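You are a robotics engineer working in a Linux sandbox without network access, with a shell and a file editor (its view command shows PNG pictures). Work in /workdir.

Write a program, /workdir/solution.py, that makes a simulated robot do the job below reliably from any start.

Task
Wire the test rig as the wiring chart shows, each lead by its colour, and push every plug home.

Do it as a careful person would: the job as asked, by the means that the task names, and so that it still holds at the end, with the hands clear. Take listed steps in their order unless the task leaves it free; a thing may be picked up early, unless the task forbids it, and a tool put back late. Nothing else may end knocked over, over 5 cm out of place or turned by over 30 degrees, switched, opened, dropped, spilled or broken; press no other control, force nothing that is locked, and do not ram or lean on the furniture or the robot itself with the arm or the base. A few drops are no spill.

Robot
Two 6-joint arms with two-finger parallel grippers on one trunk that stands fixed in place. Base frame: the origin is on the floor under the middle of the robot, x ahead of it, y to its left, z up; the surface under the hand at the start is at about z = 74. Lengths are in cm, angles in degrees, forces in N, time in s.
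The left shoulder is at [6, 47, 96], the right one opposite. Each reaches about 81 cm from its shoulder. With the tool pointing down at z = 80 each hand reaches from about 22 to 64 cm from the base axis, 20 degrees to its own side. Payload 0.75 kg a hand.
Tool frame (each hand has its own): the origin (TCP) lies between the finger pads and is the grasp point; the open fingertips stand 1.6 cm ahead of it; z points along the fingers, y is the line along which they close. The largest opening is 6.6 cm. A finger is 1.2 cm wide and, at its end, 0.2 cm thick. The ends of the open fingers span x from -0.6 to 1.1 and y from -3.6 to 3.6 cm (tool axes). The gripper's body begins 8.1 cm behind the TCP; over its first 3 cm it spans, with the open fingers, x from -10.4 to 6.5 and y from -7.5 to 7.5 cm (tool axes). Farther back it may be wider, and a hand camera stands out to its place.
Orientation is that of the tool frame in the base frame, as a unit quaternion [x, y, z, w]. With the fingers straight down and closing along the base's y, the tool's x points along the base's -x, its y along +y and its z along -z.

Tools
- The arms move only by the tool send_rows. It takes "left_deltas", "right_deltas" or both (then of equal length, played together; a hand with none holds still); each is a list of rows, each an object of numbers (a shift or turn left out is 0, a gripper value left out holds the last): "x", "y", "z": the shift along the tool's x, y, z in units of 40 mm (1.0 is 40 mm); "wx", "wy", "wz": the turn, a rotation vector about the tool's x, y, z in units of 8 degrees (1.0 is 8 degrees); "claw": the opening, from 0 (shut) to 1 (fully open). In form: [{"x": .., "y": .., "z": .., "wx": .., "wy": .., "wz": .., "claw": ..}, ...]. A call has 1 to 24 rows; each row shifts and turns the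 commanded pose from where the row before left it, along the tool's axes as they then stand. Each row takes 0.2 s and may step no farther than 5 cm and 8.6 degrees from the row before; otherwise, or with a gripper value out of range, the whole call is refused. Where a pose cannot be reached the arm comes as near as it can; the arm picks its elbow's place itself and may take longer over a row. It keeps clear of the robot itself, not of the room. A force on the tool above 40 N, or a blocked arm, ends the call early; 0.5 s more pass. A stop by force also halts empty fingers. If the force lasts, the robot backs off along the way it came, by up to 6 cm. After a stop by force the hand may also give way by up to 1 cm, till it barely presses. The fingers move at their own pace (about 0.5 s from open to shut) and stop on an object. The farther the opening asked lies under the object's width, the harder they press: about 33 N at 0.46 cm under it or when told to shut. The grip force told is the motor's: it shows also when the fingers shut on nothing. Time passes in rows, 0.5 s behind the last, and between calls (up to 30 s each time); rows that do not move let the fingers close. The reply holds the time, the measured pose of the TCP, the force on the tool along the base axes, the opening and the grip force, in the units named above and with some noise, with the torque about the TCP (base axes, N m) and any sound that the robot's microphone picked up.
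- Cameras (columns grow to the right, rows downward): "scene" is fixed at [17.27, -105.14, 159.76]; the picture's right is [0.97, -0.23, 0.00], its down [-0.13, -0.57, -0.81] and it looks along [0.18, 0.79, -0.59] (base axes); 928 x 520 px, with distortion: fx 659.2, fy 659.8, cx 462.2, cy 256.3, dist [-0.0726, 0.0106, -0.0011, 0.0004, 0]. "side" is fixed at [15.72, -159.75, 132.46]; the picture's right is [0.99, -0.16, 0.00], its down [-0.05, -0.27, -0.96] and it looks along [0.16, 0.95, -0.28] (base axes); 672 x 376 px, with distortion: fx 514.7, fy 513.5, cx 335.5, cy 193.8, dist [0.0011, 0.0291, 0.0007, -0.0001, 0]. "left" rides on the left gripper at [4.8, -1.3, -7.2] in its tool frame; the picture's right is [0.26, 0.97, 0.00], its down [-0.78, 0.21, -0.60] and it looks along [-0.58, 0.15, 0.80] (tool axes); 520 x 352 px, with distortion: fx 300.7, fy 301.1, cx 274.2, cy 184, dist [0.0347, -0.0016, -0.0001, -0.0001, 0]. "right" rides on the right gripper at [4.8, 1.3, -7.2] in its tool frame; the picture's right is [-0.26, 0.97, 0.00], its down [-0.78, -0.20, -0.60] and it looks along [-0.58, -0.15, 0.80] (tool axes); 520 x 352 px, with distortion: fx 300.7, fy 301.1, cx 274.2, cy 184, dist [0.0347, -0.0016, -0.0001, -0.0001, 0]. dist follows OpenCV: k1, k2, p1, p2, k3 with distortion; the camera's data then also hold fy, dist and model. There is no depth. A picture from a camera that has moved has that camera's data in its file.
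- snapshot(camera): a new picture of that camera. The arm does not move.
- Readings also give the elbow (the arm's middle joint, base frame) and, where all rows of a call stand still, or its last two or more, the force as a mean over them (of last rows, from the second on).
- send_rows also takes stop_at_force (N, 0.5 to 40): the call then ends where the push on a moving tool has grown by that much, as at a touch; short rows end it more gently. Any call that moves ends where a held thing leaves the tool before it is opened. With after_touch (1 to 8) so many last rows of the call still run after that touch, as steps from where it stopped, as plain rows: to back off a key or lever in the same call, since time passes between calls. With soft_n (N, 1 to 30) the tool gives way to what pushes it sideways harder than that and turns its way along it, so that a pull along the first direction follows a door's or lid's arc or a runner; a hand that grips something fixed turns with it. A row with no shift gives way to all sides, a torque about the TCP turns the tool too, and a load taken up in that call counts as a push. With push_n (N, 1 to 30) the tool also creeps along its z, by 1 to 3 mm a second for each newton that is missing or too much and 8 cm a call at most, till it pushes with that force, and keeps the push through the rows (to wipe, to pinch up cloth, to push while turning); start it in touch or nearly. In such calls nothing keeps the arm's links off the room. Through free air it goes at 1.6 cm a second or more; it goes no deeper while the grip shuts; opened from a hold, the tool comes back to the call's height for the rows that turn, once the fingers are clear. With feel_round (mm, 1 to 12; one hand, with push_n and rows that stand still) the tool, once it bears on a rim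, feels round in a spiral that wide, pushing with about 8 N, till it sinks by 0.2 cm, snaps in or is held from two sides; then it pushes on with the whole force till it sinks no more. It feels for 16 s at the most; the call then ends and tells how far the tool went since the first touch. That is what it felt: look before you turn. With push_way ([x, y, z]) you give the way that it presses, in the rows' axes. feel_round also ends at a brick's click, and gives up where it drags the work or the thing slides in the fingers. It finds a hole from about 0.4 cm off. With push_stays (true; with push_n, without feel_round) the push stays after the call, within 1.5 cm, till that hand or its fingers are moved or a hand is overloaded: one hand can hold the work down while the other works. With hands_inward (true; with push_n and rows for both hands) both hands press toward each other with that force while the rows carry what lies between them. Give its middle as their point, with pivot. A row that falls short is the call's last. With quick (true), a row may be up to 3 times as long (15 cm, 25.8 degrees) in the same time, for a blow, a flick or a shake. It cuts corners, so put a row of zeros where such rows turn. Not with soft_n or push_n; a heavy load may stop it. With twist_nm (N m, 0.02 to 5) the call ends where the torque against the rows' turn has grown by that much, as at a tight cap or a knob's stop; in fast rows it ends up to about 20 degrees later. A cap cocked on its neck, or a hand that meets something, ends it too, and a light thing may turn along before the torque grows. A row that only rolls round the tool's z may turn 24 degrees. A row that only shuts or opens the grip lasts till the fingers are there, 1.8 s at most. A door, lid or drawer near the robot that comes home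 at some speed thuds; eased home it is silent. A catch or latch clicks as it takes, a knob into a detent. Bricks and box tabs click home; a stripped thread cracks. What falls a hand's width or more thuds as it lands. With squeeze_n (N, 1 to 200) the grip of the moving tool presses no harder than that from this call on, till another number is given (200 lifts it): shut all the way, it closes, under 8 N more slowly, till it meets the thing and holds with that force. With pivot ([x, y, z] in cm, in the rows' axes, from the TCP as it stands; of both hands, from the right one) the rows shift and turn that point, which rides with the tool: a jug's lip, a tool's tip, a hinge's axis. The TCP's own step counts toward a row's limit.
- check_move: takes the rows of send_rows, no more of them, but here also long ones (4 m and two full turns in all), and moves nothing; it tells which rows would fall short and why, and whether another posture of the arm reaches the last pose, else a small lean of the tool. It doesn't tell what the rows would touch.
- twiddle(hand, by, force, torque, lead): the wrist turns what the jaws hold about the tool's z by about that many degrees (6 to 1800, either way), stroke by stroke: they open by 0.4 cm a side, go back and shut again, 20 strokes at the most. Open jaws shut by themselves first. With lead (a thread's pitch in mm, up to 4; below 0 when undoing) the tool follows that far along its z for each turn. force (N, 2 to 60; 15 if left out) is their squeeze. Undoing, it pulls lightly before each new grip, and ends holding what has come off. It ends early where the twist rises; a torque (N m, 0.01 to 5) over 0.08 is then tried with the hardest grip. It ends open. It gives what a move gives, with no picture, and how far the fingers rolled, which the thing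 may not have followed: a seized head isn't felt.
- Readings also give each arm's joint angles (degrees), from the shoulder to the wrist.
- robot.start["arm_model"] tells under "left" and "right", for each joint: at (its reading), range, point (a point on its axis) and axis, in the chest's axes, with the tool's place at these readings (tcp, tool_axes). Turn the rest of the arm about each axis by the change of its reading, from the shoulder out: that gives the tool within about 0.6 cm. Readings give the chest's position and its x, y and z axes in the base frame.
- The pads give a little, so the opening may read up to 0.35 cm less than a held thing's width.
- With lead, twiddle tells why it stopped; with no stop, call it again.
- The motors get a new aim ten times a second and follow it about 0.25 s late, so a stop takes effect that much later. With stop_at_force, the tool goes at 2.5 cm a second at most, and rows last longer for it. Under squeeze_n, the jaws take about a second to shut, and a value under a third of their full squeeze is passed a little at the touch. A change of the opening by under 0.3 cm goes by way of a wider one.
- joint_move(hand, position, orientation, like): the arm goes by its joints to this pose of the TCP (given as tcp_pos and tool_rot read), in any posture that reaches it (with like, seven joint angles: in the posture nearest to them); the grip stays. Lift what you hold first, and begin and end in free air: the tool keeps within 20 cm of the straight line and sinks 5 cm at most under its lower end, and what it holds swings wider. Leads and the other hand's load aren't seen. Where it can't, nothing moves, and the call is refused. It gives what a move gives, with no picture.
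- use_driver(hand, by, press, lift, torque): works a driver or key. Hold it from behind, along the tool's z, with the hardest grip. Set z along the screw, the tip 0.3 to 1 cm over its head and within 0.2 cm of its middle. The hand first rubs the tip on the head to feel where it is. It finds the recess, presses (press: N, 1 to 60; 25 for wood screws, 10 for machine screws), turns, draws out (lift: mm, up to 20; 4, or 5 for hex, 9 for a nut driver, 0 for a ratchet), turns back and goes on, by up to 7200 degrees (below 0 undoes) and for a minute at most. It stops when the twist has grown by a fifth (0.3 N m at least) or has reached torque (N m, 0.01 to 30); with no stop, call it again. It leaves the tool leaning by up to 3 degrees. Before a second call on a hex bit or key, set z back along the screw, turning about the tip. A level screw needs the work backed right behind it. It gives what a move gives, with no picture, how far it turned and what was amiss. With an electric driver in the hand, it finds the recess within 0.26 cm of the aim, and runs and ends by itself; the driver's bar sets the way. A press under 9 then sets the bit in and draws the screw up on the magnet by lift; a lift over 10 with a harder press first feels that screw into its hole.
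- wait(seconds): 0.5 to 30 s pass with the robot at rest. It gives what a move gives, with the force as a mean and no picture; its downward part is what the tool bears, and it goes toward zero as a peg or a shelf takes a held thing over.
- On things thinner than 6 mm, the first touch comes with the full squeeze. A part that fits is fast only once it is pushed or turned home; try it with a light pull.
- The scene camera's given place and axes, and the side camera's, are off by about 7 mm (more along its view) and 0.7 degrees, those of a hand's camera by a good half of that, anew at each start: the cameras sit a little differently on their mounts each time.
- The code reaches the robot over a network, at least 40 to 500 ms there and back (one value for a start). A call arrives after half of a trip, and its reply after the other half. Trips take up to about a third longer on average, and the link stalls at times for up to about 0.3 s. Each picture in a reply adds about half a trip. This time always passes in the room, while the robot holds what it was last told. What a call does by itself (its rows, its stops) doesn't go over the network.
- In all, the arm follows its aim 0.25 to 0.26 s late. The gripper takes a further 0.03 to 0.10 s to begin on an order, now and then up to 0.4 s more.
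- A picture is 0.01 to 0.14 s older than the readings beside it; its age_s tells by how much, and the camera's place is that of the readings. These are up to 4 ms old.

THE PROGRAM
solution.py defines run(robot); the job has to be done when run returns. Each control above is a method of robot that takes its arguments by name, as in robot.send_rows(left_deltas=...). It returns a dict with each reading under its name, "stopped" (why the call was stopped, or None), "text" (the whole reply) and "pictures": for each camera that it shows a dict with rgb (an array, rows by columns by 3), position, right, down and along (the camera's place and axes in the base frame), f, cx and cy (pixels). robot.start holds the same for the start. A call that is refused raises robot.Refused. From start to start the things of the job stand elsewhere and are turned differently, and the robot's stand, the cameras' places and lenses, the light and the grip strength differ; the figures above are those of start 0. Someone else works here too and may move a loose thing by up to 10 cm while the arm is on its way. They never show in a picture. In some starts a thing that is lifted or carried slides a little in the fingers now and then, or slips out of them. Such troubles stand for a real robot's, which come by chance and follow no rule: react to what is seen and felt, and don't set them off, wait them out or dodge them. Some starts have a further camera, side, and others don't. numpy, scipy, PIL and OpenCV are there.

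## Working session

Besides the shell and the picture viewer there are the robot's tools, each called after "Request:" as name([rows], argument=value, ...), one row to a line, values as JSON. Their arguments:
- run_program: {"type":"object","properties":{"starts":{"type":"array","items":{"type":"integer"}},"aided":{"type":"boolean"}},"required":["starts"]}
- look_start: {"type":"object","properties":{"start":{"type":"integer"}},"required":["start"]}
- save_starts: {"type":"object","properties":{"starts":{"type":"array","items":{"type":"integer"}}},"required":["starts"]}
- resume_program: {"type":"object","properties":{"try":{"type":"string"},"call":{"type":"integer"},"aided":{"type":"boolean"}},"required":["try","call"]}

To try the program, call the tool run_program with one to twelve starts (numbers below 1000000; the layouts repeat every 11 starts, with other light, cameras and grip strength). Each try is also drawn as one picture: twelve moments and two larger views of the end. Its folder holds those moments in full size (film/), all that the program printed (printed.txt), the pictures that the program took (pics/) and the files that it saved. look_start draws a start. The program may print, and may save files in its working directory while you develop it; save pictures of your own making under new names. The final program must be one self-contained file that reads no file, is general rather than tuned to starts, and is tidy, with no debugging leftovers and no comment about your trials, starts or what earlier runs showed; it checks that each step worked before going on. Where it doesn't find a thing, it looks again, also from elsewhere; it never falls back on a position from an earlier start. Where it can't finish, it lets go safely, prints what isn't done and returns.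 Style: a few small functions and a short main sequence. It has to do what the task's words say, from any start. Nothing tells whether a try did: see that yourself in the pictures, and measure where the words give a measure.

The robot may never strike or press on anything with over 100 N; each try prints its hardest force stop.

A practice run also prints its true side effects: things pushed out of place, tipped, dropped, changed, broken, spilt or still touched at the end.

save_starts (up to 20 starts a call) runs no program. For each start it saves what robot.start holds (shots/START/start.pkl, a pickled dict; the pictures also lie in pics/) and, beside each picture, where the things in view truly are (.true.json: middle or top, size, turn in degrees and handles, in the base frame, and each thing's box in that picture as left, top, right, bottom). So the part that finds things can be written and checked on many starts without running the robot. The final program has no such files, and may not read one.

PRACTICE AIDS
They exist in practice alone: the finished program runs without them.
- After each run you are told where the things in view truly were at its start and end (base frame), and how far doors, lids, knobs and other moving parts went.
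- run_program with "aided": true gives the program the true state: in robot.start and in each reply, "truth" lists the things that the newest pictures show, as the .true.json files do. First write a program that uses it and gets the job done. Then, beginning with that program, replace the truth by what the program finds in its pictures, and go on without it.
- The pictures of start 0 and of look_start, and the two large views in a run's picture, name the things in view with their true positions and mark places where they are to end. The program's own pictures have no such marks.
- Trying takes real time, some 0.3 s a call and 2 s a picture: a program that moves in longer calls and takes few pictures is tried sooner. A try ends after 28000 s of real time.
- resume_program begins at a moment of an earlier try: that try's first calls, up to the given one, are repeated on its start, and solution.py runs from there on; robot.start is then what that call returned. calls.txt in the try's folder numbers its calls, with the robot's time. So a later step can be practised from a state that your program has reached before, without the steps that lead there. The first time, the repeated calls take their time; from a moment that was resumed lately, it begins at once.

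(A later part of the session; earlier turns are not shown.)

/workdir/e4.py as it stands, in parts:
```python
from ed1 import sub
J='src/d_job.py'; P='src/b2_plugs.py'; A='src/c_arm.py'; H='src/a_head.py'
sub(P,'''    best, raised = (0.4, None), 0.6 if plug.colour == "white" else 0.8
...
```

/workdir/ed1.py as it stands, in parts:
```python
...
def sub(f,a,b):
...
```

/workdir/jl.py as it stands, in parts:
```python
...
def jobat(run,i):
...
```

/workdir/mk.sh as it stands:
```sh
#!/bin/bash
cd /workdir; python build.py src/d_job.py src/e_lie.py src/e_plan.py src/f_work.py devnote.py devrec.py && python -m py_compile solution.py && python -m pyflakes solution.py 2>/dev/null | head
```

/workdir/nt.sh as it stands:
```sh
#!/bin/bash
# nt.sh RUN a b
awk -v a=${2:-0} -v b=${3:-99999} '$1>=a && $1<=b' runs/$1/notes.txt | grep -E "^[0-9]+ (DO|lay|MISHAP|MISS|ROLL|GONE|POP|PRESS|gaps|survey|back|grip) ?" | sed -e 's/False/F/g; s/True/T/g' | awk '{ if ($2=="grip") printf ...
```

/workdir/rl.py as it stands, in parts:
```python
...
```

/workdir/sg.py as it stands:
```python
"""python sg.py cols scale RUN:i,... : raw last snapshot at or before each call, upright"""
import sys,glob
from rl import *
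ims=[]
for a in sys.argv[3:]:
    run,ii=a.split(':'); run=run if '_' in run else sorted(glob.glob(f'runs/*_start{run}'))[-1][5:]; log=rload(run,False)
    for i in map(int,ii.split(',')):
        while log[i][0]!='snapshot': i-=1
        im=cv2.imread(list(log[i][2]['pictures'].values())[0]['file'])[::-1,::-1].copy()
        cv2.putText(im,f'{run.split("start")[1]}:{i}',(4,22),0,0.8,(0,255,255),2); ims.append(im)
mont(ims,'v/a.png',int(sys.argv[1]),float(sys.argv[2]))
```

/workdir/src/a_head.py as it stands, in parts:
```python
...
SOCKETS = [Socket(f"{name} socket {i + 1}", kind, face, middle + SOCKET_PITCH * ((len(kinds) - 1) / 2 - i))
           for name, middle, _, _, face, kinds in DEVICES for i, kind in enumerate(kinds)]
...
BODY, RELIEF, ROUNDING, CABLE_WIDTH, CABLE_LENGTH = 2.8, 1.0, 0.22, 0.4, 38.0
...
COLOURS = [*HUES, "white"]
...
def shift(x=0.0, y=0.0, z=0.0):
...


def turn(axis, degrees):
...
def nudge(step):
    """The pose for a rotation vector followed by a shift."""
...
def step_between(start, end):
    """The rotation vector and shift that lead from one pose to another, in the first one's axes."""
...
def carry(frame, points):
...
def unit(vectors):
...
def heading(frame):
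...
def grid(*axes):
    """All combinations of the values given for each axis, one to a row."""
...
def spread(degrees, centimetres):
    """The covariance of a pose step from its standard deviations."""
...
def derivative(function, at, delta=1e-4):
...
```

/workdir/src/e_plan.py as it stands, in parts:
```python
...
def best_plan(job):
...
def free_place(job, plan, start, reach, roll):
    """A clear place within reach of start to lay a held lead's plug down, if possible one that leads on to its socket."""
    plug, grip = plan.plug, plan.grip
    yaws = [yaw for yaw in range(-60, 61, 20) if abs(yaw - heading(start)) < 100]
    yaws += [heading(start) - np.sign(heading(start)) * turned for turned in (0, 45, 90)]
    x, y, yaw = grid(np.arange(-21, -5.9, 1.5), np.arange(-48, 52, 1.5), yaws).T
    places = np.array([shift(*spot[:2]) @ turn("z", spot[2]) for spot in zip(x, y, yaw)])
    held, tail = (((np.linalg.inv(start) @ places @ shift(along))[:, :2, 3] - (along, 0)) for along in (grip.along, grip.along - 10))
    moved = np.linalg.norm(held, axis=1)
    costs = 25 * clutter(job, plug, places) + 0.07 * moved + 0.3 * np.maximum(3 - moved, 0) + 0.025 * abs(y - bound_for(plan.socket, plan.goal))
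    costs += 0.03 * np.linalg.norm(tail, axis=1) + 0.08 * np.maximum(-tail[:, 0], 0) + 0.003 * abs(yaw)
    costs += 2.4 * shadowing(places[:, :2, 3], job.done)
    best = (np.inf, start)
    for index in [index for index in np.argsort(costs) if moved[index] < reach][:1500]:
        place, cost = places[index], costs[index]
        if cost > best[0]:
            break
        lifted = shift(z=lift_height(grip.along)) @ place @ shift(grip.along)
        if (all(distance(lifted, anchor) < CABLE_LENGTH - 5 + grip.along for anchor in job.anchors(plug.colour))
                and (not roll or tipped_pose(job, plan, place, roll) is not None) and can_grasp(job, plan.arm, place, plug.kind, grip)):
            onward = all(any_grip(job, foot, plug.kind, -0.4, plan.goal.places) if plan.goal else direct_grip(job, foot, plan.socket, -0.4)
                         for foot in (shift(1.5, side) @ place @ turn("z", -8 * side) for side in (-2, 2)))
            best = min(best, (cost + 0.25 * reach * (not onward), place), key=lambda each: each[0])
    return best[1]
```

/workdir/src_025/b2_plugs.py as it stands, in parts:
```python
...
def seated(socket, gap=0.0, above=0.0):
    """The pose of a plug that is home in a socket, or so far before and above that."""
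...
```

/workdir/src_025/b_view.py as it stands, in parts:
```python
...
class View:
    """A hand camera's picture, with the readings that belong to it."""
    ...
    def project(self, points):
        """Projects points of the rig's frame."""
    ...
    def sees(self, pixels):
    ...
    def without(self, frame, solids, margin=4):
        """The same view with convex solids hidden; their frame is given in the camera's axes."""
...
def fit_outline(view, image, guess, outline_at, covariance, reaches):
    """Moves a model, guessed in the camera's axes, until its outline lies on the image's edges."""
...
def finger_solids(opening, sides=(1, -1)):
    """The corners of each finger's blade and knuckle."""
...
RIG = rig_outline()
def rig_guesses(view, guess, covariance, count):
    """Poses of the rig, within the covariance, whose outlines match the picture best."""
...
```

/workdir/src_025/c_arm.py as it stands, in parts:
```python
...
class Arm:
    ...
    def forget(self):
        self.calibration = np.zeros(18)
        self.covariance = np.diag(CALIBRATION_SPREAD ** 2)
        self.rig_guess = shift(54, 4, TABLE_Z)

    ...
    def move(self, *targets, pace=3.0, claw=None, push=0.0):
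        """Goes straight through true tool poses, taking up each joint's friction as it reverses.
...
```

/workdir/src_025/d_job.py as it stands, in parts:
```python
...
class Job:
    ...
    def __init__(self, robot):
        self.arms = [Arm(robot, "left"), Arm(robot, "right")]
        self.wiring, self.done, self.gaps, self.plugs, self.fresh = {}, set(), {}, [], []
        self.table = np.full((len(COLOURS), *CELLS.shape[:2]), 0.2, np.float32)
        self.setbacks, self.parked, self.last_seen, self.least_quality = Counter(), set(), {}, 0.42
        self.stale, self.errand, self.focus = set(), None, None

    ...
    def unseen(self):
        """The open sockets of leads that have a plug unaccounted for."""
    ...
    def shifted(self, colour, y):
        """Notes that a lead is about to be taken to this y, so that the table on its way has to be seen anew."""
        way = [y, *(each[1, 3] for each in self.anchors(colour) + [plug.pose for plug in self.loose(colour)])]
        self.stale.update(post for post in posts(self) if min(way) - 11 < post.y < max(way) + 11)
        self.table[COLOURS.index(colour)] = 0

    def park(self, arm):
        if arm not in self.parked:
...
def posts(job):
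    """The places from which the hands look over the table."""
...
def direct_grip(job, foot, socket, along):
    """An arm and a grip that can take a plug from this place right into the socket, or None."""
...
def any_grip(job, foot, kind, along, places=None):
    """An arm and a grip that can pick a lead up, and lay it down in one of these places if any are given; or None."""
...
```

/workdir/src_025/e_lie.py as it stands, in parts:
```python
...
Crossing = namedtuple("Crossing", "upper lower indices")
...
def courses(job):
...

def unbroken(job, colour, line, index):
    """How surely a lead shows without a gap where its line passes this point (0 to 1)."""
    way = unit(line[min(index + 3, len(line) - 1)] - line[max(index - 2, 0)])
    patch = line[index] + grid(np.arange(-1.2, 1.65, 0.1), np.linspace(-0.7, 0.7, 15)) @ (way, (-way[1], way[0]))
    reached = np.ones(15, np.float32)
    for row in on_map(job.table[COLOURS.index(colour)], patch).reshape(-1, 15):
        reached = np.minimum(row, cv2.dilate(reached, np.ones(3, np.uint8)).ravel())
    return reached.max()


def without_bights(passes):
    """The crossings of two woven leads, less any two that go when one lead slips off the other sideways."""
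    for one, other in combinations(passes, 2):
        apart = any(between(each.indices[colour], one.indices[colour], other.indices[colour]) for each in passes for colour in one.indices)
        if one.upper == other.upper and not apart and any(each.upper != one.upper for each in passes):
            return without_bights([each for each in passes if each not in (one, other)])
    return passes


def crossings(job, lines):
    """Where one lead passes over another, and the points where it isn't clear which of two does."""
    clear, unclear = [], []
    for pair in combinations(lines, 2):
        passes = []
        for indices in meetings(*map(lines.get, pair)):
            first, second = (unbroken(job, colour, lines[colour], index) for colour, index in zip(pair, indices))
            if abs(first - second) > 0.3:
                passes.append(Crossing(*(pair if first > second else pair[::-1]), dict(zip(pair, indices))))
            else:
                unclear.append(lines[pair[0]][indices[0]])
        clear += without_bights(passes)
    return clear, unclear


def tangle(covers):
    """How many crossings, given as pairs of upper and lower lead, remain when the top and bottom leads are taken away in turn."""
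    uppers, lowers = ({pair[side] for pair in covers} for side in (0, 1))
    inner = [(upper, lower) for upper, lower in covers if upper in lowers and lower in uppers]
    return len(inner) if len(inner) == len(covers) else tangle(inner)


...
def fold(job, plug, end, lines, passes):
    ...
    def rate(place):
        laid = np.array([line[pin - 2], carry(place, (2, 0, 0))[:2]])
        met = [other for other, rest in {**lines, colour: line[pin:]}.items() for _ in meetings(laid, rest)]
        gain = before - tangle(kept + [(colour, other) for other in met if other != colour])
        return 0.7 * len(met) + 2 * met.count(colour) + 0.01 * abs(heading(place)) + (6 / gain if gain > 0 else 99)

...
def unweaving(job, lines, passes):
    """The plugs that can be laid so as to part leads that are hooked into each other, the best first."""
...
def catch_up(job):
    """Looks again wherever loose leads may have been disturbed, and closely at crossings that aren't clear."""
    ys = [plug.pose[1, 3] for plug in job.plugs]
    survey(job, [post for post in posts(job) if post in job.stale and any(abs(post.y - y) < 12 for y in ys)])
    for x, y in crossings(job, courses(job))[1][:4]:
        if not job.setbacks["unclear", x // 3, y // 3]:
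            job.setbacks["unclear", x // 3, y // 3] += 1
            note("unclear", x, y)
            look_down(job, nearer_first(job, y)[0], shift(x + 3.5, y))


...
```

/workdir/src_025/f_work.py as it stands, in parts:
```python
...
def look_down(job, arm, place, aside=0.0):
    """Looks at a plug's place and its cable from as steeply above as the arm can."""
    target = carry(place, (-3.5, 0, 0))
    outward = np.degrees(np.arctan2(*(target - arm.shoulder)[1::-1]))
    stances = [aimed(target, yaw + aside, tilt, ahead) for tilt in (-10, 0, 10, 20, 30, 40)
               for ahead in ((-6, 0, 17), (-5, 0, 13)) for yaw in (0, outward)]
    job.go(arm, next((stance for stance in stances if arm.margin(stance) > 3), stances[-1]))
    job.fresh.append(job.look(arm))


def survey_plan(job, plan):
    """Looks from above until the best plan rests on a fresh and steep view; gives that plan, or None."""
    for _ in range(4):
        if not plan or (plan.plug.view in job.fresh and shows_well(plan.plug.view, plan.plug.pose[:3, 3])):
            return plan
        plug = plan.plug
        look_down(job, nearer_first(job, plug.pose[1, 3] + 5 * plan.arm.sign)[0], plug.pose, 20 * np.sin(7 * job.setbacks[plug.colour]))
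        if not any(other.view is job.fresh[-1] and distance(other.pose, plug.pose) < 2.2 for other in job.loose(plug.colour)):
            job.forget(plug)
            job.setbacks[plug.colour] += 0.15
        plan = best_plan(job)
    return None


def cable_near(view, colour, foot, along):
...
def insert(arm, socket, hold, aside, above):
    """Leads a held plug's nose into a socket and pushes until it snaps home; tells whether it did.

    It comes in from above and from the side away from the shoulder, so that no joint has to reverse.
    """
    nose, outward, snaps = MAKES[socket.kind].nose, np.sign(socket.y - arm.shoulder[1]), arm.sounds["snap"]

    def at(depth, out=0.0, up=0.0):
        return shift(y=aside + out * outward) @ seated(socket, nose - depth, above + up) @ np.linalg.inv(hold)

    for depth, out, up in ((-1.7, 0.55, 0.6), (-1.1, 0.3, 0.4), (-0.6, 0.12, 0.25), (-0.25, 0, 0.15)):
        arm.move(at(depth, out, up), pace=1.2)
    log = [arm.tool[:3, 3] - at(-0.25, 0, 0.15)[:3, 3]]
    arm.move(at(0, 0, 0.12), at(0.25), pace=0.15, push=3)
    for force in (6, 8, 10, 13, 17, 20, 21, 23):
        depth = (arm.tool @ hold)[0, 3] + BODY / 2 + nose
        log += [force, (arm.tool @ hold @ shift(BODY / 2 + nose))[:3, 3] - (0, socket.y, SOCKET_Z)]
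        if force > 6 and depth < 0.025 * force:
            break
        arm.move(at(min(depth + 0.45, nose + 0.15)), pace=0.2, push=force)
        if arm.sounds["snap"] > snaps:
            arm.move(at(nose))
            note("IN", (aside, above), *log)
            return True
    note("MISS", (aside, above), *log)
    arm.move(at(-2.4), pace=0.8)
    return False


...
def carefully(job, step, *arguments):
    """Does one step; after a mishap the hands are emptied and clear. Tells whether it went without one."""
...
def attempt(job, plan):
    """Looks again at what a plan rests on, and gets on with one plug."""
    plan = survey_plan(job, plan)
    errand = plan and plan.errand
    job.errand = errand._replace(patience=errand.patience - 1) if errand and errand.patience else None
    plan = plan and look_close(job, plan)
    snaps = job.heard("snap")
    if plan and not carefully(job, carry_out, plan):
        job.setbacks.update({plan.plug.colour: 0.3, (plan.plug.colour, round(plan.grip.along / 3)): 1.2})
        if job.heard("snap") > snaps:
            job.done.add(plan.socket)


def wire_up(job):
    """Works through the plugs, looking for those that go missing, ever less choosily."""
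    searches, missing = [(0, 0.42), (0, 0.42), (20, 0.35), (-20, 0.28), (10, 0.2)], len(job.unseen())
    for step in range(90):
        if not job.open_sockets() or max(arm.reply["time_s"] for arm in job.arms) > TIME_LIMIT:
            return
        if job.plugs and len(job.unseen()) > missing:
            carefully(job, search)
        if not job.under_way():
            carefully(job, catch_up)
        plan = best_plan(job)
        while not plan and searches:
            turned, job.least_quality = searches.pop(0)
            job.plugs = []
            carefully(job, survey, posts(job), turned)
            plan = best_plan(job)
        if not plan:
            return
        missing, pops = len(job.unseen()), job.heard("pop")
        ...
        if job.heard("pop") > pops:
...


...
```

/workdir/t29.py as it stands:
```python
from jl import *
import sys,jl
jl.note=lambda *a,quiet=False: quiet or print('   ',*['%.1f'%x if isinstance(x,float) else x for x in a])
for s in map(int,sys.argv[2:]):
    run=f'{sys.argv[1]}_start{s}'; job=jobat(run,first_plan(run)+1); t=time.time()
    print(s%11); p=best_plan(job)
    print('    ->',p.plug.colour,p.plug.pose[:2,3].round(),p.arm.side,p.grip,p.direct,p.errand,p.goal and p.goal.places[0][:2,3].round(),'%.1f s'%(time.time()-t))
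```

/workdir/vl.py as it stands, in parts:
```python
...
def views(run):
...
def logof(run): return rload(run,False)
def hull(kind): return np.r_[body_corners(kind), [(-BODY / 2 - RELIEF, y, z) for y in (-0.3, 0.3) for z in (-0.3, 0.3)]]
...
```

```bash
cd /workdir && cat > t37.py <<'EOF'
import re,glob,numpy as np,collections,sys
rows=[]
for f in sorted(sum([glob.glob(f'runs/{r}_start*/notes.txt') for r in sys.argv[1:]],[])):
    cur=None;per=collections.defaultdict(list)
    for l in open(f):
        t=l.split()
        if t[1]=='DO': cur=dict(run=f[5:16],arm=t[2],tilt=int(t[4]),y=t[-1],col=t[9],m=0,reg8=0)
        if t[1]=='reg' and t[2]=='8' and cur: cur['reg8']+=1
        if t[1]=='MISS': cur['m']+=1
        if t[1]=='IN':
            v=np.array([list(map(float,x.split())) for x in re.findall(r'\[(.*?)\]',l)]); cur['v']=v[-1]; rows.append(cur); per[cur['arm']].append('%.2f%s'%(v[-1][1],'m'*cur['m']))
    print(f[5:16],'L',' '.join(per['left']),'| R',' '.join(per['right']))
d=collections.defaultdict(list)
for r in rows: d[r['arm'],float(r['y'])].append(r)
for k in sorted(d):
    v=np.array([r['v'] for r in d[k]]); print(k,len(v),'misses',sum(r['m'] for r in d[k]),'with',sum(r['m']>0 for r in d[k]),'yz mean',v[:,1:].mean(0).round(2),'sd',v[:,1:].std(0).round(2),'reg8',sum(r['reg8'] for r in d[k]))
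EOF
python t37.py 024 025
```

```text
024_start44 L 0.03 0.11 0.29mmm 0.29m 0.25m 0.17m 0.15 0.21 | R 0.10 0.02 0.08 0.13 0.06 0.06
024_start45 L 0.01 -0.00 -0.06 0.05 -0.05 -0.02 -0.05 -0.00 | R 0.04 0.13 0.05 0.08 0.09 0.10
024_start46 L -0.02 0.03 -0.08 0.00 -0.02 -0.04 -0.02 0.05 | R 0.01 -0.02 0.07 0.05 0.04 0.08
024_start47 L -0.01 -0.10 0.04 -0.02 -0.01m -0.05 -0.05m -0.00 | R -0.01 -0.00 -0.01 -0.05 -0.04 -0.00m
024_start48 L 0.02 0.05 0.05 0.05 -0.03 -0.08 0.01 -0.03m 0.06 | R 0.04 0.04 0.01 0.06 0.06
024_start49 L -0.00 -0.02 -0.04 0.03 -0.06 -0.07 -0.02 0.00 | R -0.01 -0.03m -0.01 0.02 0.03 -0.00m
024_start50 L -0.06 0.04 -0.04 0.02 -0.10m 0.01m 0.00 0.05 -0.01 | R -0.01mmmmm -0.01 0.05m 0.02 0.08
024_start51 L -0.06 -0.03 0.01 0.02 -0.05 -0.02 0.00 -0.08 -0.01 | R 0.08 0.02
024_start52 L -0.09 -0.20 -0.18 -0.09 -0.14m -0.03 -0.02 -0.01 -0.07 | R -0.02 0.05 0.03m 0.06 0.00m
024_start53 L 0.01 -0.08 -0.14 -0.03 -0.05 -0.06 -0.04 -0.01 | R -0.01 -0.01m -0.02 -0.01 -0.02 0.01m
024_start54 L 0.00 0.02 | R 0.06 0.10
025_start55 L 0.01 0.03 0.15mmm 0.27mmm 0.09 0.18 0.09 0.15mmm | R 0.09 0.04 0.08 0.10mmmmmm 0.06 0.07
025_start56 L -0.00 0.00 -0.07 -0.02 -0.01 -0.06 -0.02 0.01 | R 0.07 0.06 0.06 0.01 -0.01 -0.00
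025_start57 L -0.06 0.01 -0.14 0.03 -0.04 -0.04 -0.05 0.01 | R 0.06 0.05m 0.13 0.12 0.07 0.10
025_start58 L -0.02 -0.04 -0.02 -0.04 -0.05 -0.06 -0.00 0.02 | R -0.05 -0.03 -0.04 -0.01 -0.02 -0.01
025_start59 L 0.03 -0.01 -0.01 0.02 -0.02 0.05 0.01 -0.02 -0.03 | R 0.03 0.04 0.05 0.01 0.05
025_start60 L 0.05 -0.01 -0.00 -0.08 -0.00 -0.08m -0.04 -0.01 | R -0.02 0.02 0.06 0.00 0.01 0.00
025_start61 L -0.08 -0.02 -0.09 -0.09 -0.14m -0.08 0.01 -0.03 -0.06 | R 0.00 0.02 0.05m 0.04 0.05
025_start62 L -0.04 0.01 -0.08 -0.10 -0.06 -0.06 -0.07 -0.03 | R 0.07 0.06m 0.05 0.03 0.03 0.01
025_start63 L -0.18 -0.09 -0.11 -0.17 -0.23 -0.09 -0.06mm -0.05 -0.09 | R 0.04 -0.04m -0.01m 0.07 0.07
025_start64 L -0.03 -0.01 -0.02 -0.04 0.03 -0.07 -0.05 0.05 | R 0.08 0.06 0.08 0.09 0.03 0.03
025_start65 L 0.01 0.03 0.02 0.01 0.00m -0.04 -0.01 0.05 | R 0.04 0.10 0.01 0.04 0.01 0.04
('left', -4.4) 7 misses 0 with 0 yz mean [-0.08  0.07] sd [0.06 0.06] reg8 0
('left', 0.0) 21 misses 6 with 4 yz mean [-0.04  0.06] sd [0.09 0.05] reg8 1
('left', 4.4) 21 misses 4 with 2 yz mean [0.01 0.06] sd [0.1  0.04] reg8 8
('left', 8.8) 21 misses 0 with 0 yz mean [0.02 0.03] sd [0.07 0.05] reg8 4
('left', 16.7) 21 misses 2 with 2 yz mean [-0.01  0.07] sd [0.07 0.07] reg8 4
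('left', 24.25) 21 misses 9 with 5 yz mean [-0.03  0.07] sd [0.1  0.05] reg8 6
('left', 28.65) 22 misses 3 with 2 yz mean [0.   0.12] sd [0.04 0.05] reg8 8
('left', 35.76) 21 misses 1 with 1 yz mean [-0.01  0.02] sd [0.05 0.07] reg8 13
('left', 40.16) 22 misses 1 with 1 yz mean [-0.02  0.08] sd [0.04 0.06] reg8 13
('right', -36.32) 20 misses 9 with 5 yz mean [0.03 0.08] sd [0.04 0.08] reg8 11
('right', -28.61) 21 misses 5 with 5 yz mean [0.01 0.08] sd [0.03 0.07] reg8 10
('right', -24.21) 20 misses 0 with 0 yz mean [0.04 0.07] sd [0.03 0.06] reg8 11
('right', -16.7) 22 misses 1 with 1 yz mean [0.05 0.05] sd [0.05 0.08] reg8 0
('right', -8.8) 20 misses 3 with 3 yz mean [0.04 0.05] sd [0.04 0.05] reg8 9
('right', -4.4) 15 misses 6 with 1 yz mean [0.05 0.08] sd [0.05 0.04] reg8 0
```

```bash
cd /workdir && grep -E " (over|folds|order|unclear|lay|doubt) " runs/025_start65/notes.txt | cut -c1-210 | head -70; python t30.py 6 6 -25,35 65:50,83,179,243,322,408,443,497,559
```

```text
20 over  unclear 0
49 over bl>or@-23,8 or>pu@-21,9 pu>or@-12,6 ye>wh@-24,-20 pu>bl@-16,7 unclear 1
49 folds or(-10,15)>(-10,3,-22) 8.4 bl(-7,21)>(17,1,-10) 200.4 pu(-7,5)>(-8,17,34) 6.9
51 over or>pu@-21,9 pu>or@-12,6 ye>wh@-24,-20 pu>bl@-16,7 unclear 2
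51 folds or(-10,15)>(27,1,-8) 104.2 pu(-7,5)>(-9,13,20) 8.1
58 lay [-6.96  5.74] -11.66 [-8.65 12.65] 20.00
76 unclear -22.98 8.14
79 over or>pu@-21,9 ye>wh@-24,-20 pu>bl@-23,10 pu>bl@-14,11 unclear 1
79 order 18.73 re(41/35>52/46) or ye(-19/-25>-44/-50) wh(-9/-14>-22/-28) pu bl wh gr ye re
81 over or>pu@-21,9 ye>wh@-24,-20 pu>bl@-23,10 pu>bl@-14,11 unclear 1
81 order 18.23 re(41/35>52/46) ye(-19/-25>-44/-50) wh(-9/-14>-22/-28) or pu bl wh gr ye re
88 lay [-5.21 41.17] -6.27 [-7.  51.5] 0.00
102 lay [-6.17 35.58] -33.17 [-7. 46.] 0.00
117 over or>pu@-21,10 ye>wh@-24,-20 pu>bl@-23,10 pu>bl@-14,10 unclear 1
117 order 16.30 ye(-19/-25>-44/-50) wh(-9/-14>-22/-28) or pu bl wh gr ye re
120 over or>pu@-21,10 ye>wh@-24,-20 pu>bl@-23,10 pu>bl@-14,10 unclear 1
120 order 15.80 ye(-19/-25>-44/-50) or wh(-9/-14>-22/-28) pu bl wh gr ye re
127 lay [-15.21 -25.16] 5.08 [ -7.  -49.5] 0.00
144 lay [-16.35 -22.83] 76.01 [-13.5 -24. ] 60.00
159 lay [-13.4  -23.96] 59.42 [ -7. -44.] 0.00
176 over or>pu@-21,10 pu>bl@-23,10 pu>bl@-14,10 unclear 1
176 order 12.31 or wh(-9/-14>-22/-28) pu bl wh gr ye re
179 over or>pu@-21,9 pu>bl@-23,10 pu>bl@-14,11 unclear 1
179 order 11.81 or wh(-9/-14>-22/-28) pu bl wh gr re ye
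202 over pu>bl@-23,10 pu>bl@-14,11 unclear 0
202 order 10.31 or wh(-9/-14>-22/-28) pu bl wh gr ye re
204 over bl>or@-16,15 or>bl@-17,18 bl>pu@-22,13 pu>bl@-12,16 unclear 3
204 order 21.87 or wh(-9/-14>-22/-28) pu bl wh gr ye re
240 over pu>bl@-12,21 pu>bl@-12,21 unclear 0
240 order 11.99 wh(-9/-14>-22/-28) pu bl wh gr ye re
243 over pu>bl@-12,21 pu>bl@-12,21 unclear 0
243 order 11.49 wh(-9/-14>-22/-28) pu bl wh gr re ye
250 lay [ -4.65 -13.59] 32.27 [ -7.  -27.5] 0.00
266 lay [-8.63 -9.48] 40.15 [ -7. -22.] 0.00
286 over pu>bl@-12,21 pu>bl@-12,21 unclear 0
286 order 9.41 pu bl re wh gr ye
288 over pu>bl@-12,21 pu>bl@-11,21 unclear 0
288 order 8.91 pu bl re wh gr ye
295 lay [-9.77  0.33] -38.99 [-12.   -1.5] 6.01
319 over pu>bl@-13,22 pu>bl@-11,21 unclear 0
319 order 8.82 pu(19/-1>3/-1) pu bl wh gr ye re
322 over pu>bl@-12,21 pu>bl@-12,21 unclear 0
322 order 8.82 pu(19/-1>3/-1) pu bl wh gr ye re
329 lay [-9.11 18.26] -40.53 [-7.  3.] 0.00
349 over pu>bl@-13,18 unclear 0
349 order 7.48 pu bl wh gr ye re
352 over pu>bl@-13,18 unclear 0
352 order 7.48 pu bl wh gr ye re
360 lay [-15.36   0.86] -63.22 [-16.5  -1.5] 0.00
380 over pu>bl@-14,17 unclear 0
380 order 7.53 pu bl wh gr re ye
382 over pu>bl@-14,17 unclear 0
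382 order 7.53 pu bl wh gr ye re
405 over  unclear 0
405 order 5.85 pu bl wh gr ye re
408 over bl>pu@-14,3 unclear 0
408 order 12.33 bl(3/1>16/10) pu bl wh re gr ye
415 lay [-16.58   2.39] -102.82 [-7.  15.5] 0.00
430 lay [-13.24   3.56] -57.11 [-7. 10.] 0.00
437 over  unclear 0
437 order 8.06 pu bl wh gr ye re
442 doubt purple (-4.30 26 False)
442 over  unclear 0
442 order 7.71 pu bl wh gr re ye
451 lay [-7.65  2.31] 20.04 [-7.5  0. ] 20.04
458 over  unclear 0
458 order 6.22 pu bl wh gr re ye
494 over  unclear 0
494 order 7.13 bl wh gr ye re
496 over  unclear 0
```

View /workdir/v/a.png

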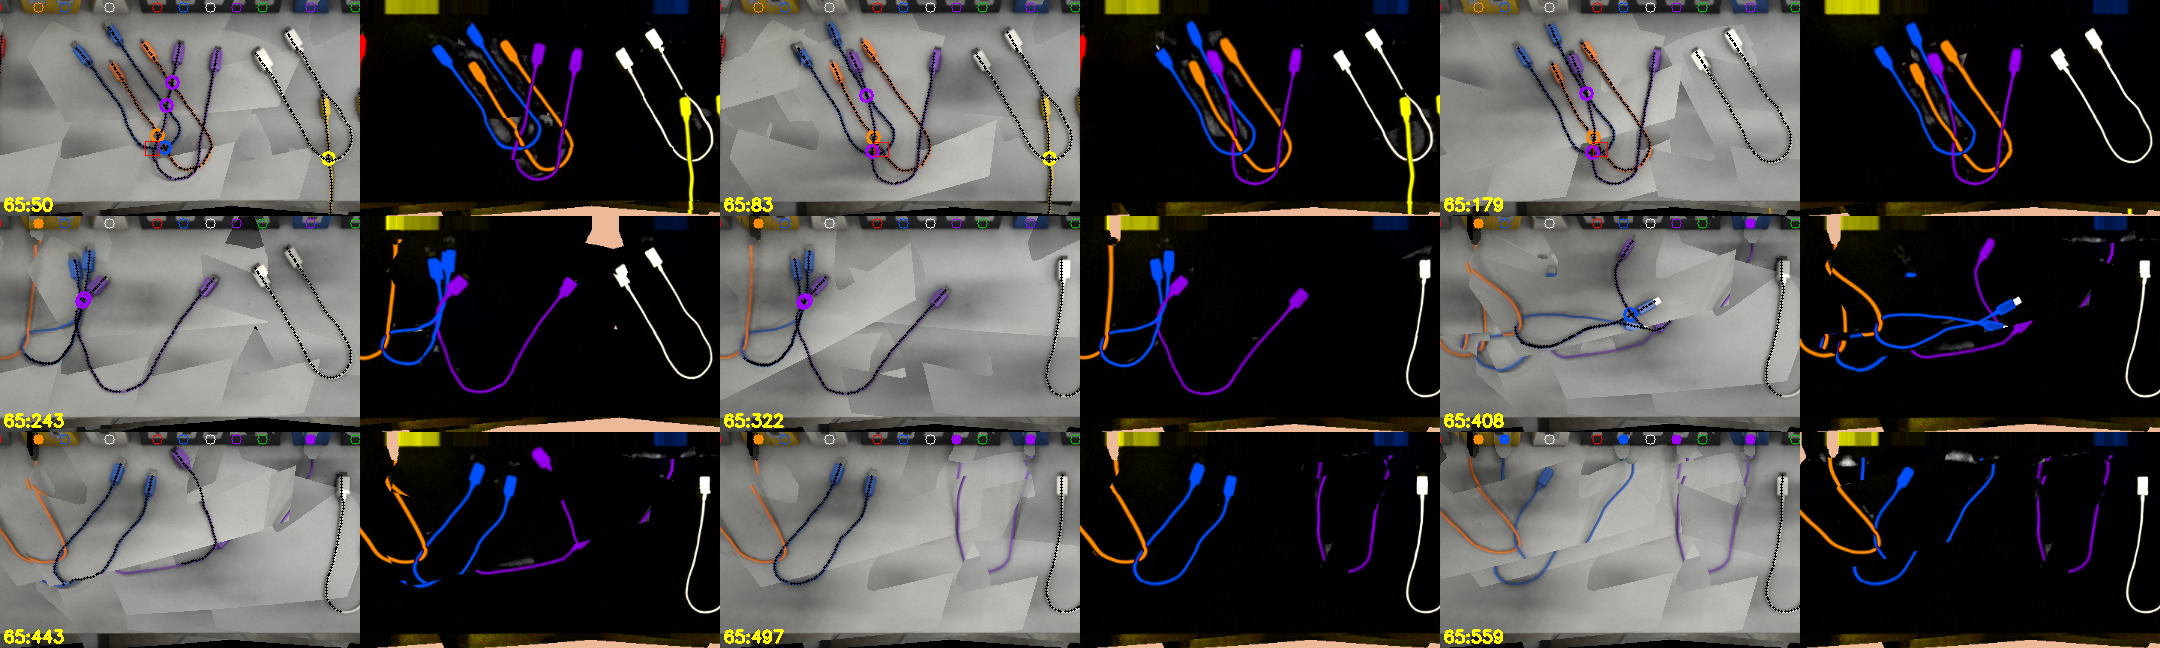

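```bash
cd /workdir && ./nt.sh 025_start55 258 304 | cut -c1-210; ./nt.sh 025_start63 218 270 | cut -c1-210; python t30.py 6 6 -30,30 55:259,275,292,300 63:219,243,249,266,442
```

```text
261 DO left (-0.40 16 F) T F 1.60 purple [-6.16 -0.86  0.57] -21.93 -1.46 (CLEAR [ -7.  -23.5]) g1.73
266 lay [-6.2  -0.63] -21.75 [-9.  0.] 20.00
276 DO right (-0.40 26 F) T T 1.20 purple [-8.15 -0.26  0.6 ] -4.75 -1.71 (CLEAR [ -7.  -23.5]) g1.70
281 lay [-8.18 -0.02] -4.98 [ -7.  -23.5] 0.00
302 DO left (-0.40 21 F) T T 0.00 blue [-17.87  23.89   0.71] 20.51 -1.35 24.25

221 DO right (-0.40 35 F) T T 0.27 purple [-4.18 -1.32  0.56] 7.69 -1.80 -16.70 g1.70
250 DO left (-7.80 2 F) T F 2.87 purple [-6.98  3.49  0.6 ] 47.34 0.05 -4.40 g0.21 back
256 lay [-11.28  -0.99] 41.03 [-7.5 -6. ] 20.00
268 DO right (-0.40 16 F) T T 0.00 green [ -9.88 -41.85   0.67] 9.34 0.13 (CLEAR [ -7.  -47.5])
```

View /workdir/v/a.png

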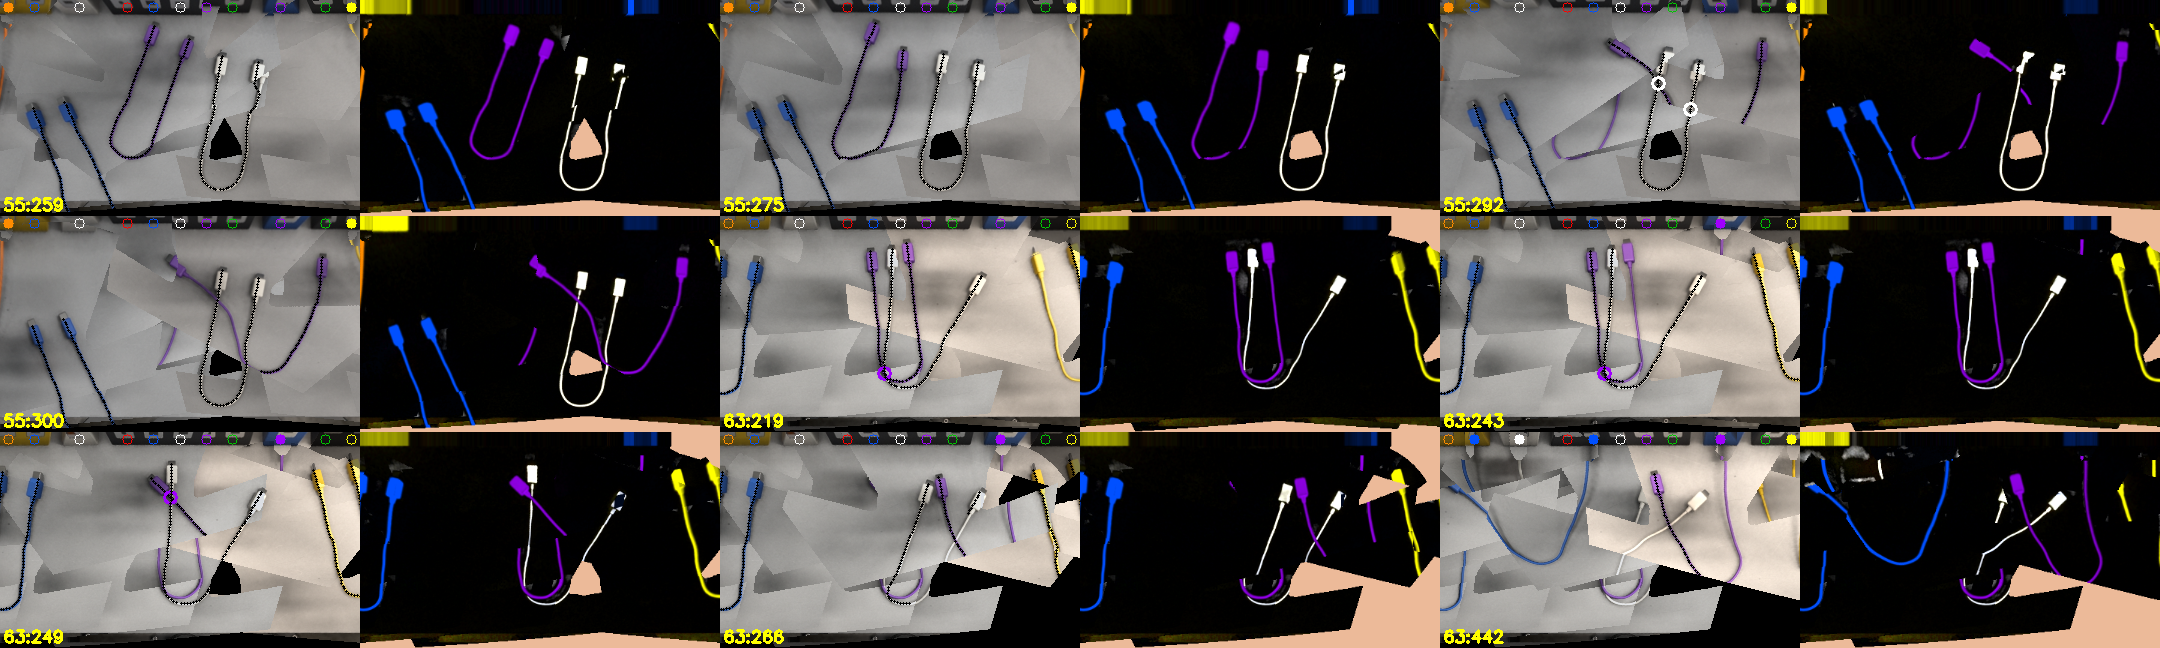

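```bash
cd /workdir && awk '$1>=283 && $1<=303' runs/025_start55/notes.txt | cut -c1-230; python sg.py 3 1.2 55:288,291,293,295,297,299
```

```text
289 PLAN 11 purple CONTROLLER socket 4 [-4.  5.] t 472 95
292 reg 1 0.80 24 0.13 [-0.02  0.02 -0.01]
292 reg 8 0.80 162 0.97 [-0.15 -0.16  0.57]
295 depth 0.40 False
295 doubt purple (-0.40 26 False)
295 PLAN 12 purple CONTROLLER socket 4 [-6.  0.] t 486 98
297 over  unclear 0
297 order 7.09 bl wh pu re gr
300 over  unclear 0
300 order 6.60 bl wh pu re gr
302 depth 0.99 [-0.32 -1.35 -0.37  0.01 -0.13  0.  ]
302 DO left (-0.40 21 False) True True 0.00 blue [-17.87  23.89   0.71] 20.51 -1.35 24.25
```

View /workdir/v/a.png

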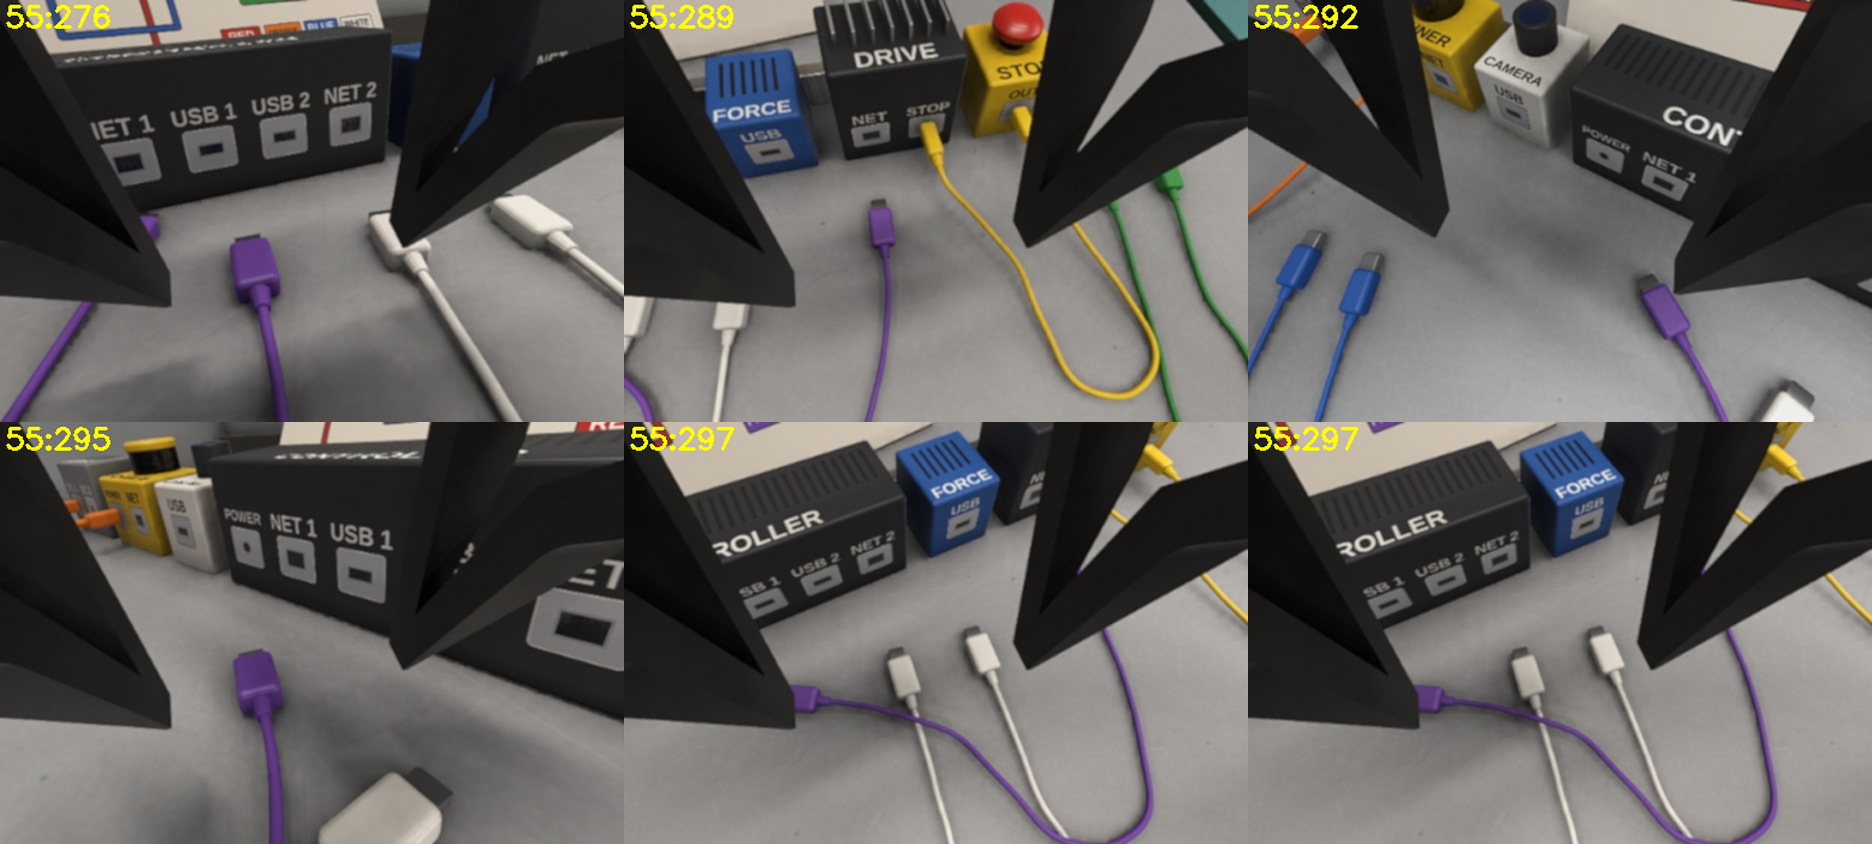

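```bash
cd /workdir && cat > e1.py <<'EOF'
from ed1 import sub
# A
sub('src/f_work.py','''            carefully(job, survey, posts(job), turned)
            plan = best_plan(job)
''','''            carefully(job, survey, posts(job), turned)
            carefully(job, catch_up)
            plan = best_plan(job)
''')
# B
sub('src/e_lie.py','''def unbroken(job, colour, line, index):
    """How surely a lead shows without a gap where its line passes this point (0 to 1)."""
    way = unit(line[min(index + 3, len(line) - 1)] - line[max(index - 2, 0)])
    patch = line[index] + grid(np.arange(-1.2, 1.65, 0.1), np.linspace(-0.7, 0.7, 15)) @ (way, (-way[1], way[0]))
''','''def unbroken(job, colour, line, index, reach):
    """How surely a lead shows without a gap within reach of this step of its line (0 to 1)."""
    way = unit(line[min(index + 3, len(line) - 1)] - line[max(index - 2, 0)])
    patch = line[index] + grid(np.arange(-reach, reach + 0.45, 0.1), np.linspace(-0.7, 0.7, 15)) @ (way, (-way[1], way[0]))
''')
sub('src/e_lie.py','''def without_bights''','''def layering(job, lines, indices):
    """Two leads that cross at these steps of their lines, the upper one first; None if that has never shown."""
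    pair, point = tuple(indices), np.mean([lines[colour][index] for colour, index in indices.items()], axis=0)
    for reach in (1.2, 0.6):
        first, second = (unbroken(job, colour, lines[colour], index, reach) for colour, index in indices.items())
        if abs(first - second) > 0.3:
            job.layerings.append((pair if first > second else pair[::-1], point))
            break
    return next((seen for seen, place in job.layerings[::-1] if {*seen} == {*pair} and np.linalg.norm(place - point) < 1.2), None)


def without_bights''')
sub('src/e_lie.py','''            first, second = (unbroken(job, colour, lines[colour], index) for colour, index in zip(pair, indices))
            if abs(first - second) > 0.3:
                passes.append(Crossing(*(pair if first > second else pair[::-1]), dict(zip(pair, indices))))
''','''            order = layering(job, lines, dict(zip(pair, indices)))
            if order:
                passes.append(Crossing(*order, dict(zip(pair, indices))))
''')
sub('src/d_job.py','self.stale, self.errand, self.focus = set(), None, None','self.stale, self.layerings, self.errand, self.focus = set(), [], None, None')
sub('src/d_job.py','''        self.table[COLOURS.index(colour)] = 0
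''','''        self.table[COLOURS.index(colour)] = 0
        self.layerings = [(pair, point) for pair, point in self.layerings if colour not in pair]
''')
# C
sub('src/f_work.py','''            job.setbacks[plug.colour] += 0.15
        plan = best_plan(job)
''','''            job.setbacks[plug.colour] += 0.15
            if job.wiring[plan.socket] in map(job.wiring.get, job.unseen()):
                return None
        plan = best_plan(job)
''')
sub('src/f_work.py','''            if job.wiring[plan.socket] in map(job.wiring.get, job.unseen()):
''','''            if plan.socket in job.unseen():
''')
sub('src/f_work.py','errand = plan and plan.errand\n','errand = plan.errand if plan else job.errand\n')
# D
sub('src/f_work.py','''    target = carry(place, (-3.5, 0, 0))
''','''    target = carry(place, (-2, 0, 0))
''')
sub('src/f_work.py','for ahead in ((-6, 0, 17), (-5, 0, 13)) for','for ahead in ((-7.5, 2 * arm.sign, 17), (-6.3, 1.5 * arm.sign, 13)) for')
sub('src/e_lie.py','shift(x + 3.5, y))','shift(x + 2, y))')
# E
sub('src/e_plan.py','''            onward = all(any_grip(job, foot, plug.kind, -0.4, plan.goal.places) if plan.goal else direct_grip(job, foot, plan.socket, -0.4)
                         for foot in (shift(1.5, side) @ place @ turn("z", -8 * side) for side in (-2, 2)))
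''','''            sprung = place @ turn("z", np.clip(heading(start) - heading(place), -40, 40))
            onward = all(any_grip(job, foot, plug.kind, -0.4, plan.goal.places) if plan.goal else direct_grip(job, foot, plan.socket, -0.4)
                         for foot in (shift(1.5, side) @ each for each in (sprung, place) for side in (-2, 2)))
''')
# F
sub('src/f_work.py','shift(y=aside + out * outward)','shift(y=arm.skew + aside + out * outward)')
sub('src/f_work.py','if force > 6 and depth < 0.025 * force:','if force > 6 and depth < 0.035 * (force - 6):')
sub('src/f_work.py','''            arm.move(at(nose))
''','''            arm.move(at(nose))
            arm.skew += 0.4 * (carry(arm.tool @ hold, (BODY / 2, 0, 0))[1] - socket.y - arm.skew)
''')
sub('src/c_arm.py','''        self.calibration = np.zeros(18)
''','''        self.calibration, self.skew = np.zeros(18), 0.0
''')
EOF
python e1.py; cat > t34.py <<'EOF'
from jl import *
import sys,jl,glob
jl.note=lambda *a,quiet=False: quiet or print('   ',*['%.1f'%x if isinstance(x,float) else x for x in a])
for a in sys.argv[1:]:
    run,ii=a.split(':'); run=run if '_' in run else sorted(glob.glob(f'runs/*_start{run}'))[-1][5:]
    for i in map(int,ii.split(',')):
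        job=jobat(run,i); print(run,i); lines=courses(job); passes,unc=crossings(job,lines)
        print('   ',' '.join("%s>%s@%.0f,%.0f" % (e.upper[:2], e.lower[:2], *lines[e.upper][e.indices[e.upper]]) for e in passes),np.round(unc))
        unweaving(job,lines,passes)
EOF
python t34.py 65:49,51,76,79,179 54:49,53 43:49 32:49
```

```text
025_start65 49
    bl>or@-23,8 or>pu@-21,9 pu>or@-12,6 ye>wh@-24,-20 pu>bl@-22,9 pu>bl@-16,7 []
    folds or(-10,15)>(-10,3,-22) 7.4 pu(-7,5)>(-8,17,34) 8.4 pu(-8,-1)>(-4,31,54) 103.0
025_start65 51
    bl>or@-23,8 or>pu@-21,9 pu>or@-12,6 ye>wh@-24,-20 pu>bl@-22,9 pu>bl@-16,7 []
    folds or(-10,15)>(-7,2,-20) 7.5 pu(-7,5)>(-8,17,34) 8.3 pu(-8,-1)>(-4,31,54) 103.0
025_start65 76
    bl>or@-23,8 or>pu@-21,9 ye>wh@-24,-20 pu>bl@-23,10 pu>bl@-14,10 []
    folds or(-10,16)>(-7,3,-18) 7.5 pu(-9,13)>(-8,15,22) 14.4 pu(-8,-1)>(-5,-19,-60) 108.3
025_start65 79
    bl>or@-24,8 or>pu@-21,9 ye>wh@-24,-20 pu>bl@-23,10 pu>bl@-14,11 []
    folds or(-10,16)>(-7,3,-18) 7.5 pu(-8,13)>(-7,15,22) 14.9 pu(-9,-1)>(-4,33,54) 106.8
025_start65 179
    bl>or@-23,8 or>pu@-21,9 pu>bl@-23,10 pu>bl@-14,11 []
    folds or(-10,16)>(-7,3,-18) 7.5 pu(-9,12)>(-10,13,20) 14.7 pu(-9,-1)>(-6,34,58) 105.0
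024_start54 49
    bl>or@-23,8 or>pu@-21,9 pu>or@-12,6 ye>wh@-24,-20 pu>bl@-23,9 pu>bl@-16,7 []
    folds or(-10,15)>(-7,2,-20) 7.5 pu(-7,5)>(-8,17,34) 8.5 pu(-8,-1)>(-4,32,54) 103.0
024_start54 53
    or>pu@-21,9 pu>or@-12,6 ye>wh@-24,-20 pu>bl@-23,9 pu>bl@-16,7 [[-23.   8.]]
    folds or(-10,15)>(23,3,-6) 104.1 pu(-7,5)>(-9,13,18) 8.4
023_start43 49
    bl>or@-23,8 or>pu@-20,8 pu>or@-12,6 ye>wh@-24,-20 pu>bl@-22,9 pu>bl@-16,7 [[-26.   3.]
 [-19.   1.]]
    folds or(-10,16)>(-7,2,-20) 7.5 pu(-7,5)>(-8,17,34) 8.8 pu(-8,-1)>(-4,30,52) 102.0
022_start32 49
    bl>or@-23,8 or>pu@-20,8 pu>or@-20,1 pu>or@-12,6 ye>wh@-24,-20 pu>bl@-22,9 pu>bl@-16,7 [[-26.   3.]]
    folds or(-10,16)>(-10,3,-20) 7.0 pu(-7,5)>(-8,17,34) 9.3 pu(-8,-1)>(-5,31,54) 9.6
```

```bash
cd /workdir && cat > e1.py <<'EOF'
from ed1 import sub
sub('src/e_lie.py','''    """How many crossings, given as pairs of upper and lower lead, remain when the top and bottom leads are taken away in turn."""''',
'''    """How many leads and crossings (pairs of upper and lower lead) remain when top and bottom leads are taken away in turn."""''')
sub('src/e_lie.py','return len(inner) if len(inner) == len(covers) else tangle(inner)','return len(inner) + len(uppers) if len(inner) == len(covers) else tangle(inner)')
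sub('src/e_lie.py','6 / gain if','10 / gain if')
EOF
python e1.py; ./mk.sh; rm -rf src_026; cp -r src src_026; timeout 300 python t29.py 025 56 65 | cut -c1-200
cat > t38.py <<'EOF'
"""cache wide-prior rig fits of all glances"""
from jl import *
import sys,pickle,os
cv2.setNumThreads(1)
for run in sys.argv[1:]:
    V=views(run); out={}
    for k in sorted(V):
        d=V[k]; pic=dict(d['lens']); pic['rgb']=cv2.imread(d['file'] or logof(run)[k][2]['pictures'][d['side']]['file'])[...,::-1].copy()
        v=View(pic,d['joints'],d['opening']); v.pose=d['pose']
        v=v.without(d['tic'],finger_solids(v.opening)).without(np.linalg.inv(d['pose']),[carry(seated(s),hull(s.kind)) for s in SOCKETS if s.name in d['done']])
        guess=np.linalg.inv(d['pose']); fit=None
        if v.sees(v.project(RIG.points)).sum()>=30:
            lever=derivative(lambda step: step_between(guess,nudge(step)@guess),np.zeros(6)); cov=lever@spread(0.7,0.3)@lever.T
            fits=[fit_outline(v,v.rgb,s,lambda _:RIG,cov,(7,4,3,2)) for s in [guess]]
            if fits[0].share<0.7: fits+=[fit_outline(v,v.rgb,s,lambda _:RIG,cov,(7,4,3,2)) for s in rig_guesses(v,guess,cov,24)]
            fit=tuple(max(fits,key=lambda f:f.agreeing))
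        out[k]=dict(side=d['side'],joints=v.joints,reported=v.reported,fit=fit,cal=d['cal'],kind=d['kind'],opening=d['opening'],arms=d['arms'])
    os.makedirs('cache',exist_ok=True); pickle.dump(out,open(f'cache/{run}.pkl','wb')); print(run,len(out),flush=True)
EOF
nohup python t38.py $(ls runs | grep -E "^02[45]") > t38.out 2>&1 &
```

```text
1
    over or>bl@-25,19 or>bl@-23,13 pu>wh@-29,-6 wh>pu@-18,-5 unclear 0
    folds pu(-11,4)>(16,-23,-28) 103.8 wh(-8,-9)>(-5,2,20) 4.1
    -> white [-8. -9.] right Grip(along=-0.4, tilt=26, facing=False) True None [-5.  2.] 1.5 s
10
    over bl>or@-23,8 or>pu@-21,9 pu>or@-12,6 ye>wh@-24,-20 pu>bl@-22,9 pu>bl@-16,7 unclear 0
    folds or(-10,15)>(-10,3,-22) 7.9 pu(-7,5)>(-8,17,34) 10.4 pu(-8,-1)>(-4,31,54) 103.0
    -> orange [-10.  15.] left Grip(along=-0.4, tilt=16, facing=False) True None [-10.   3.] 2.0 s
```

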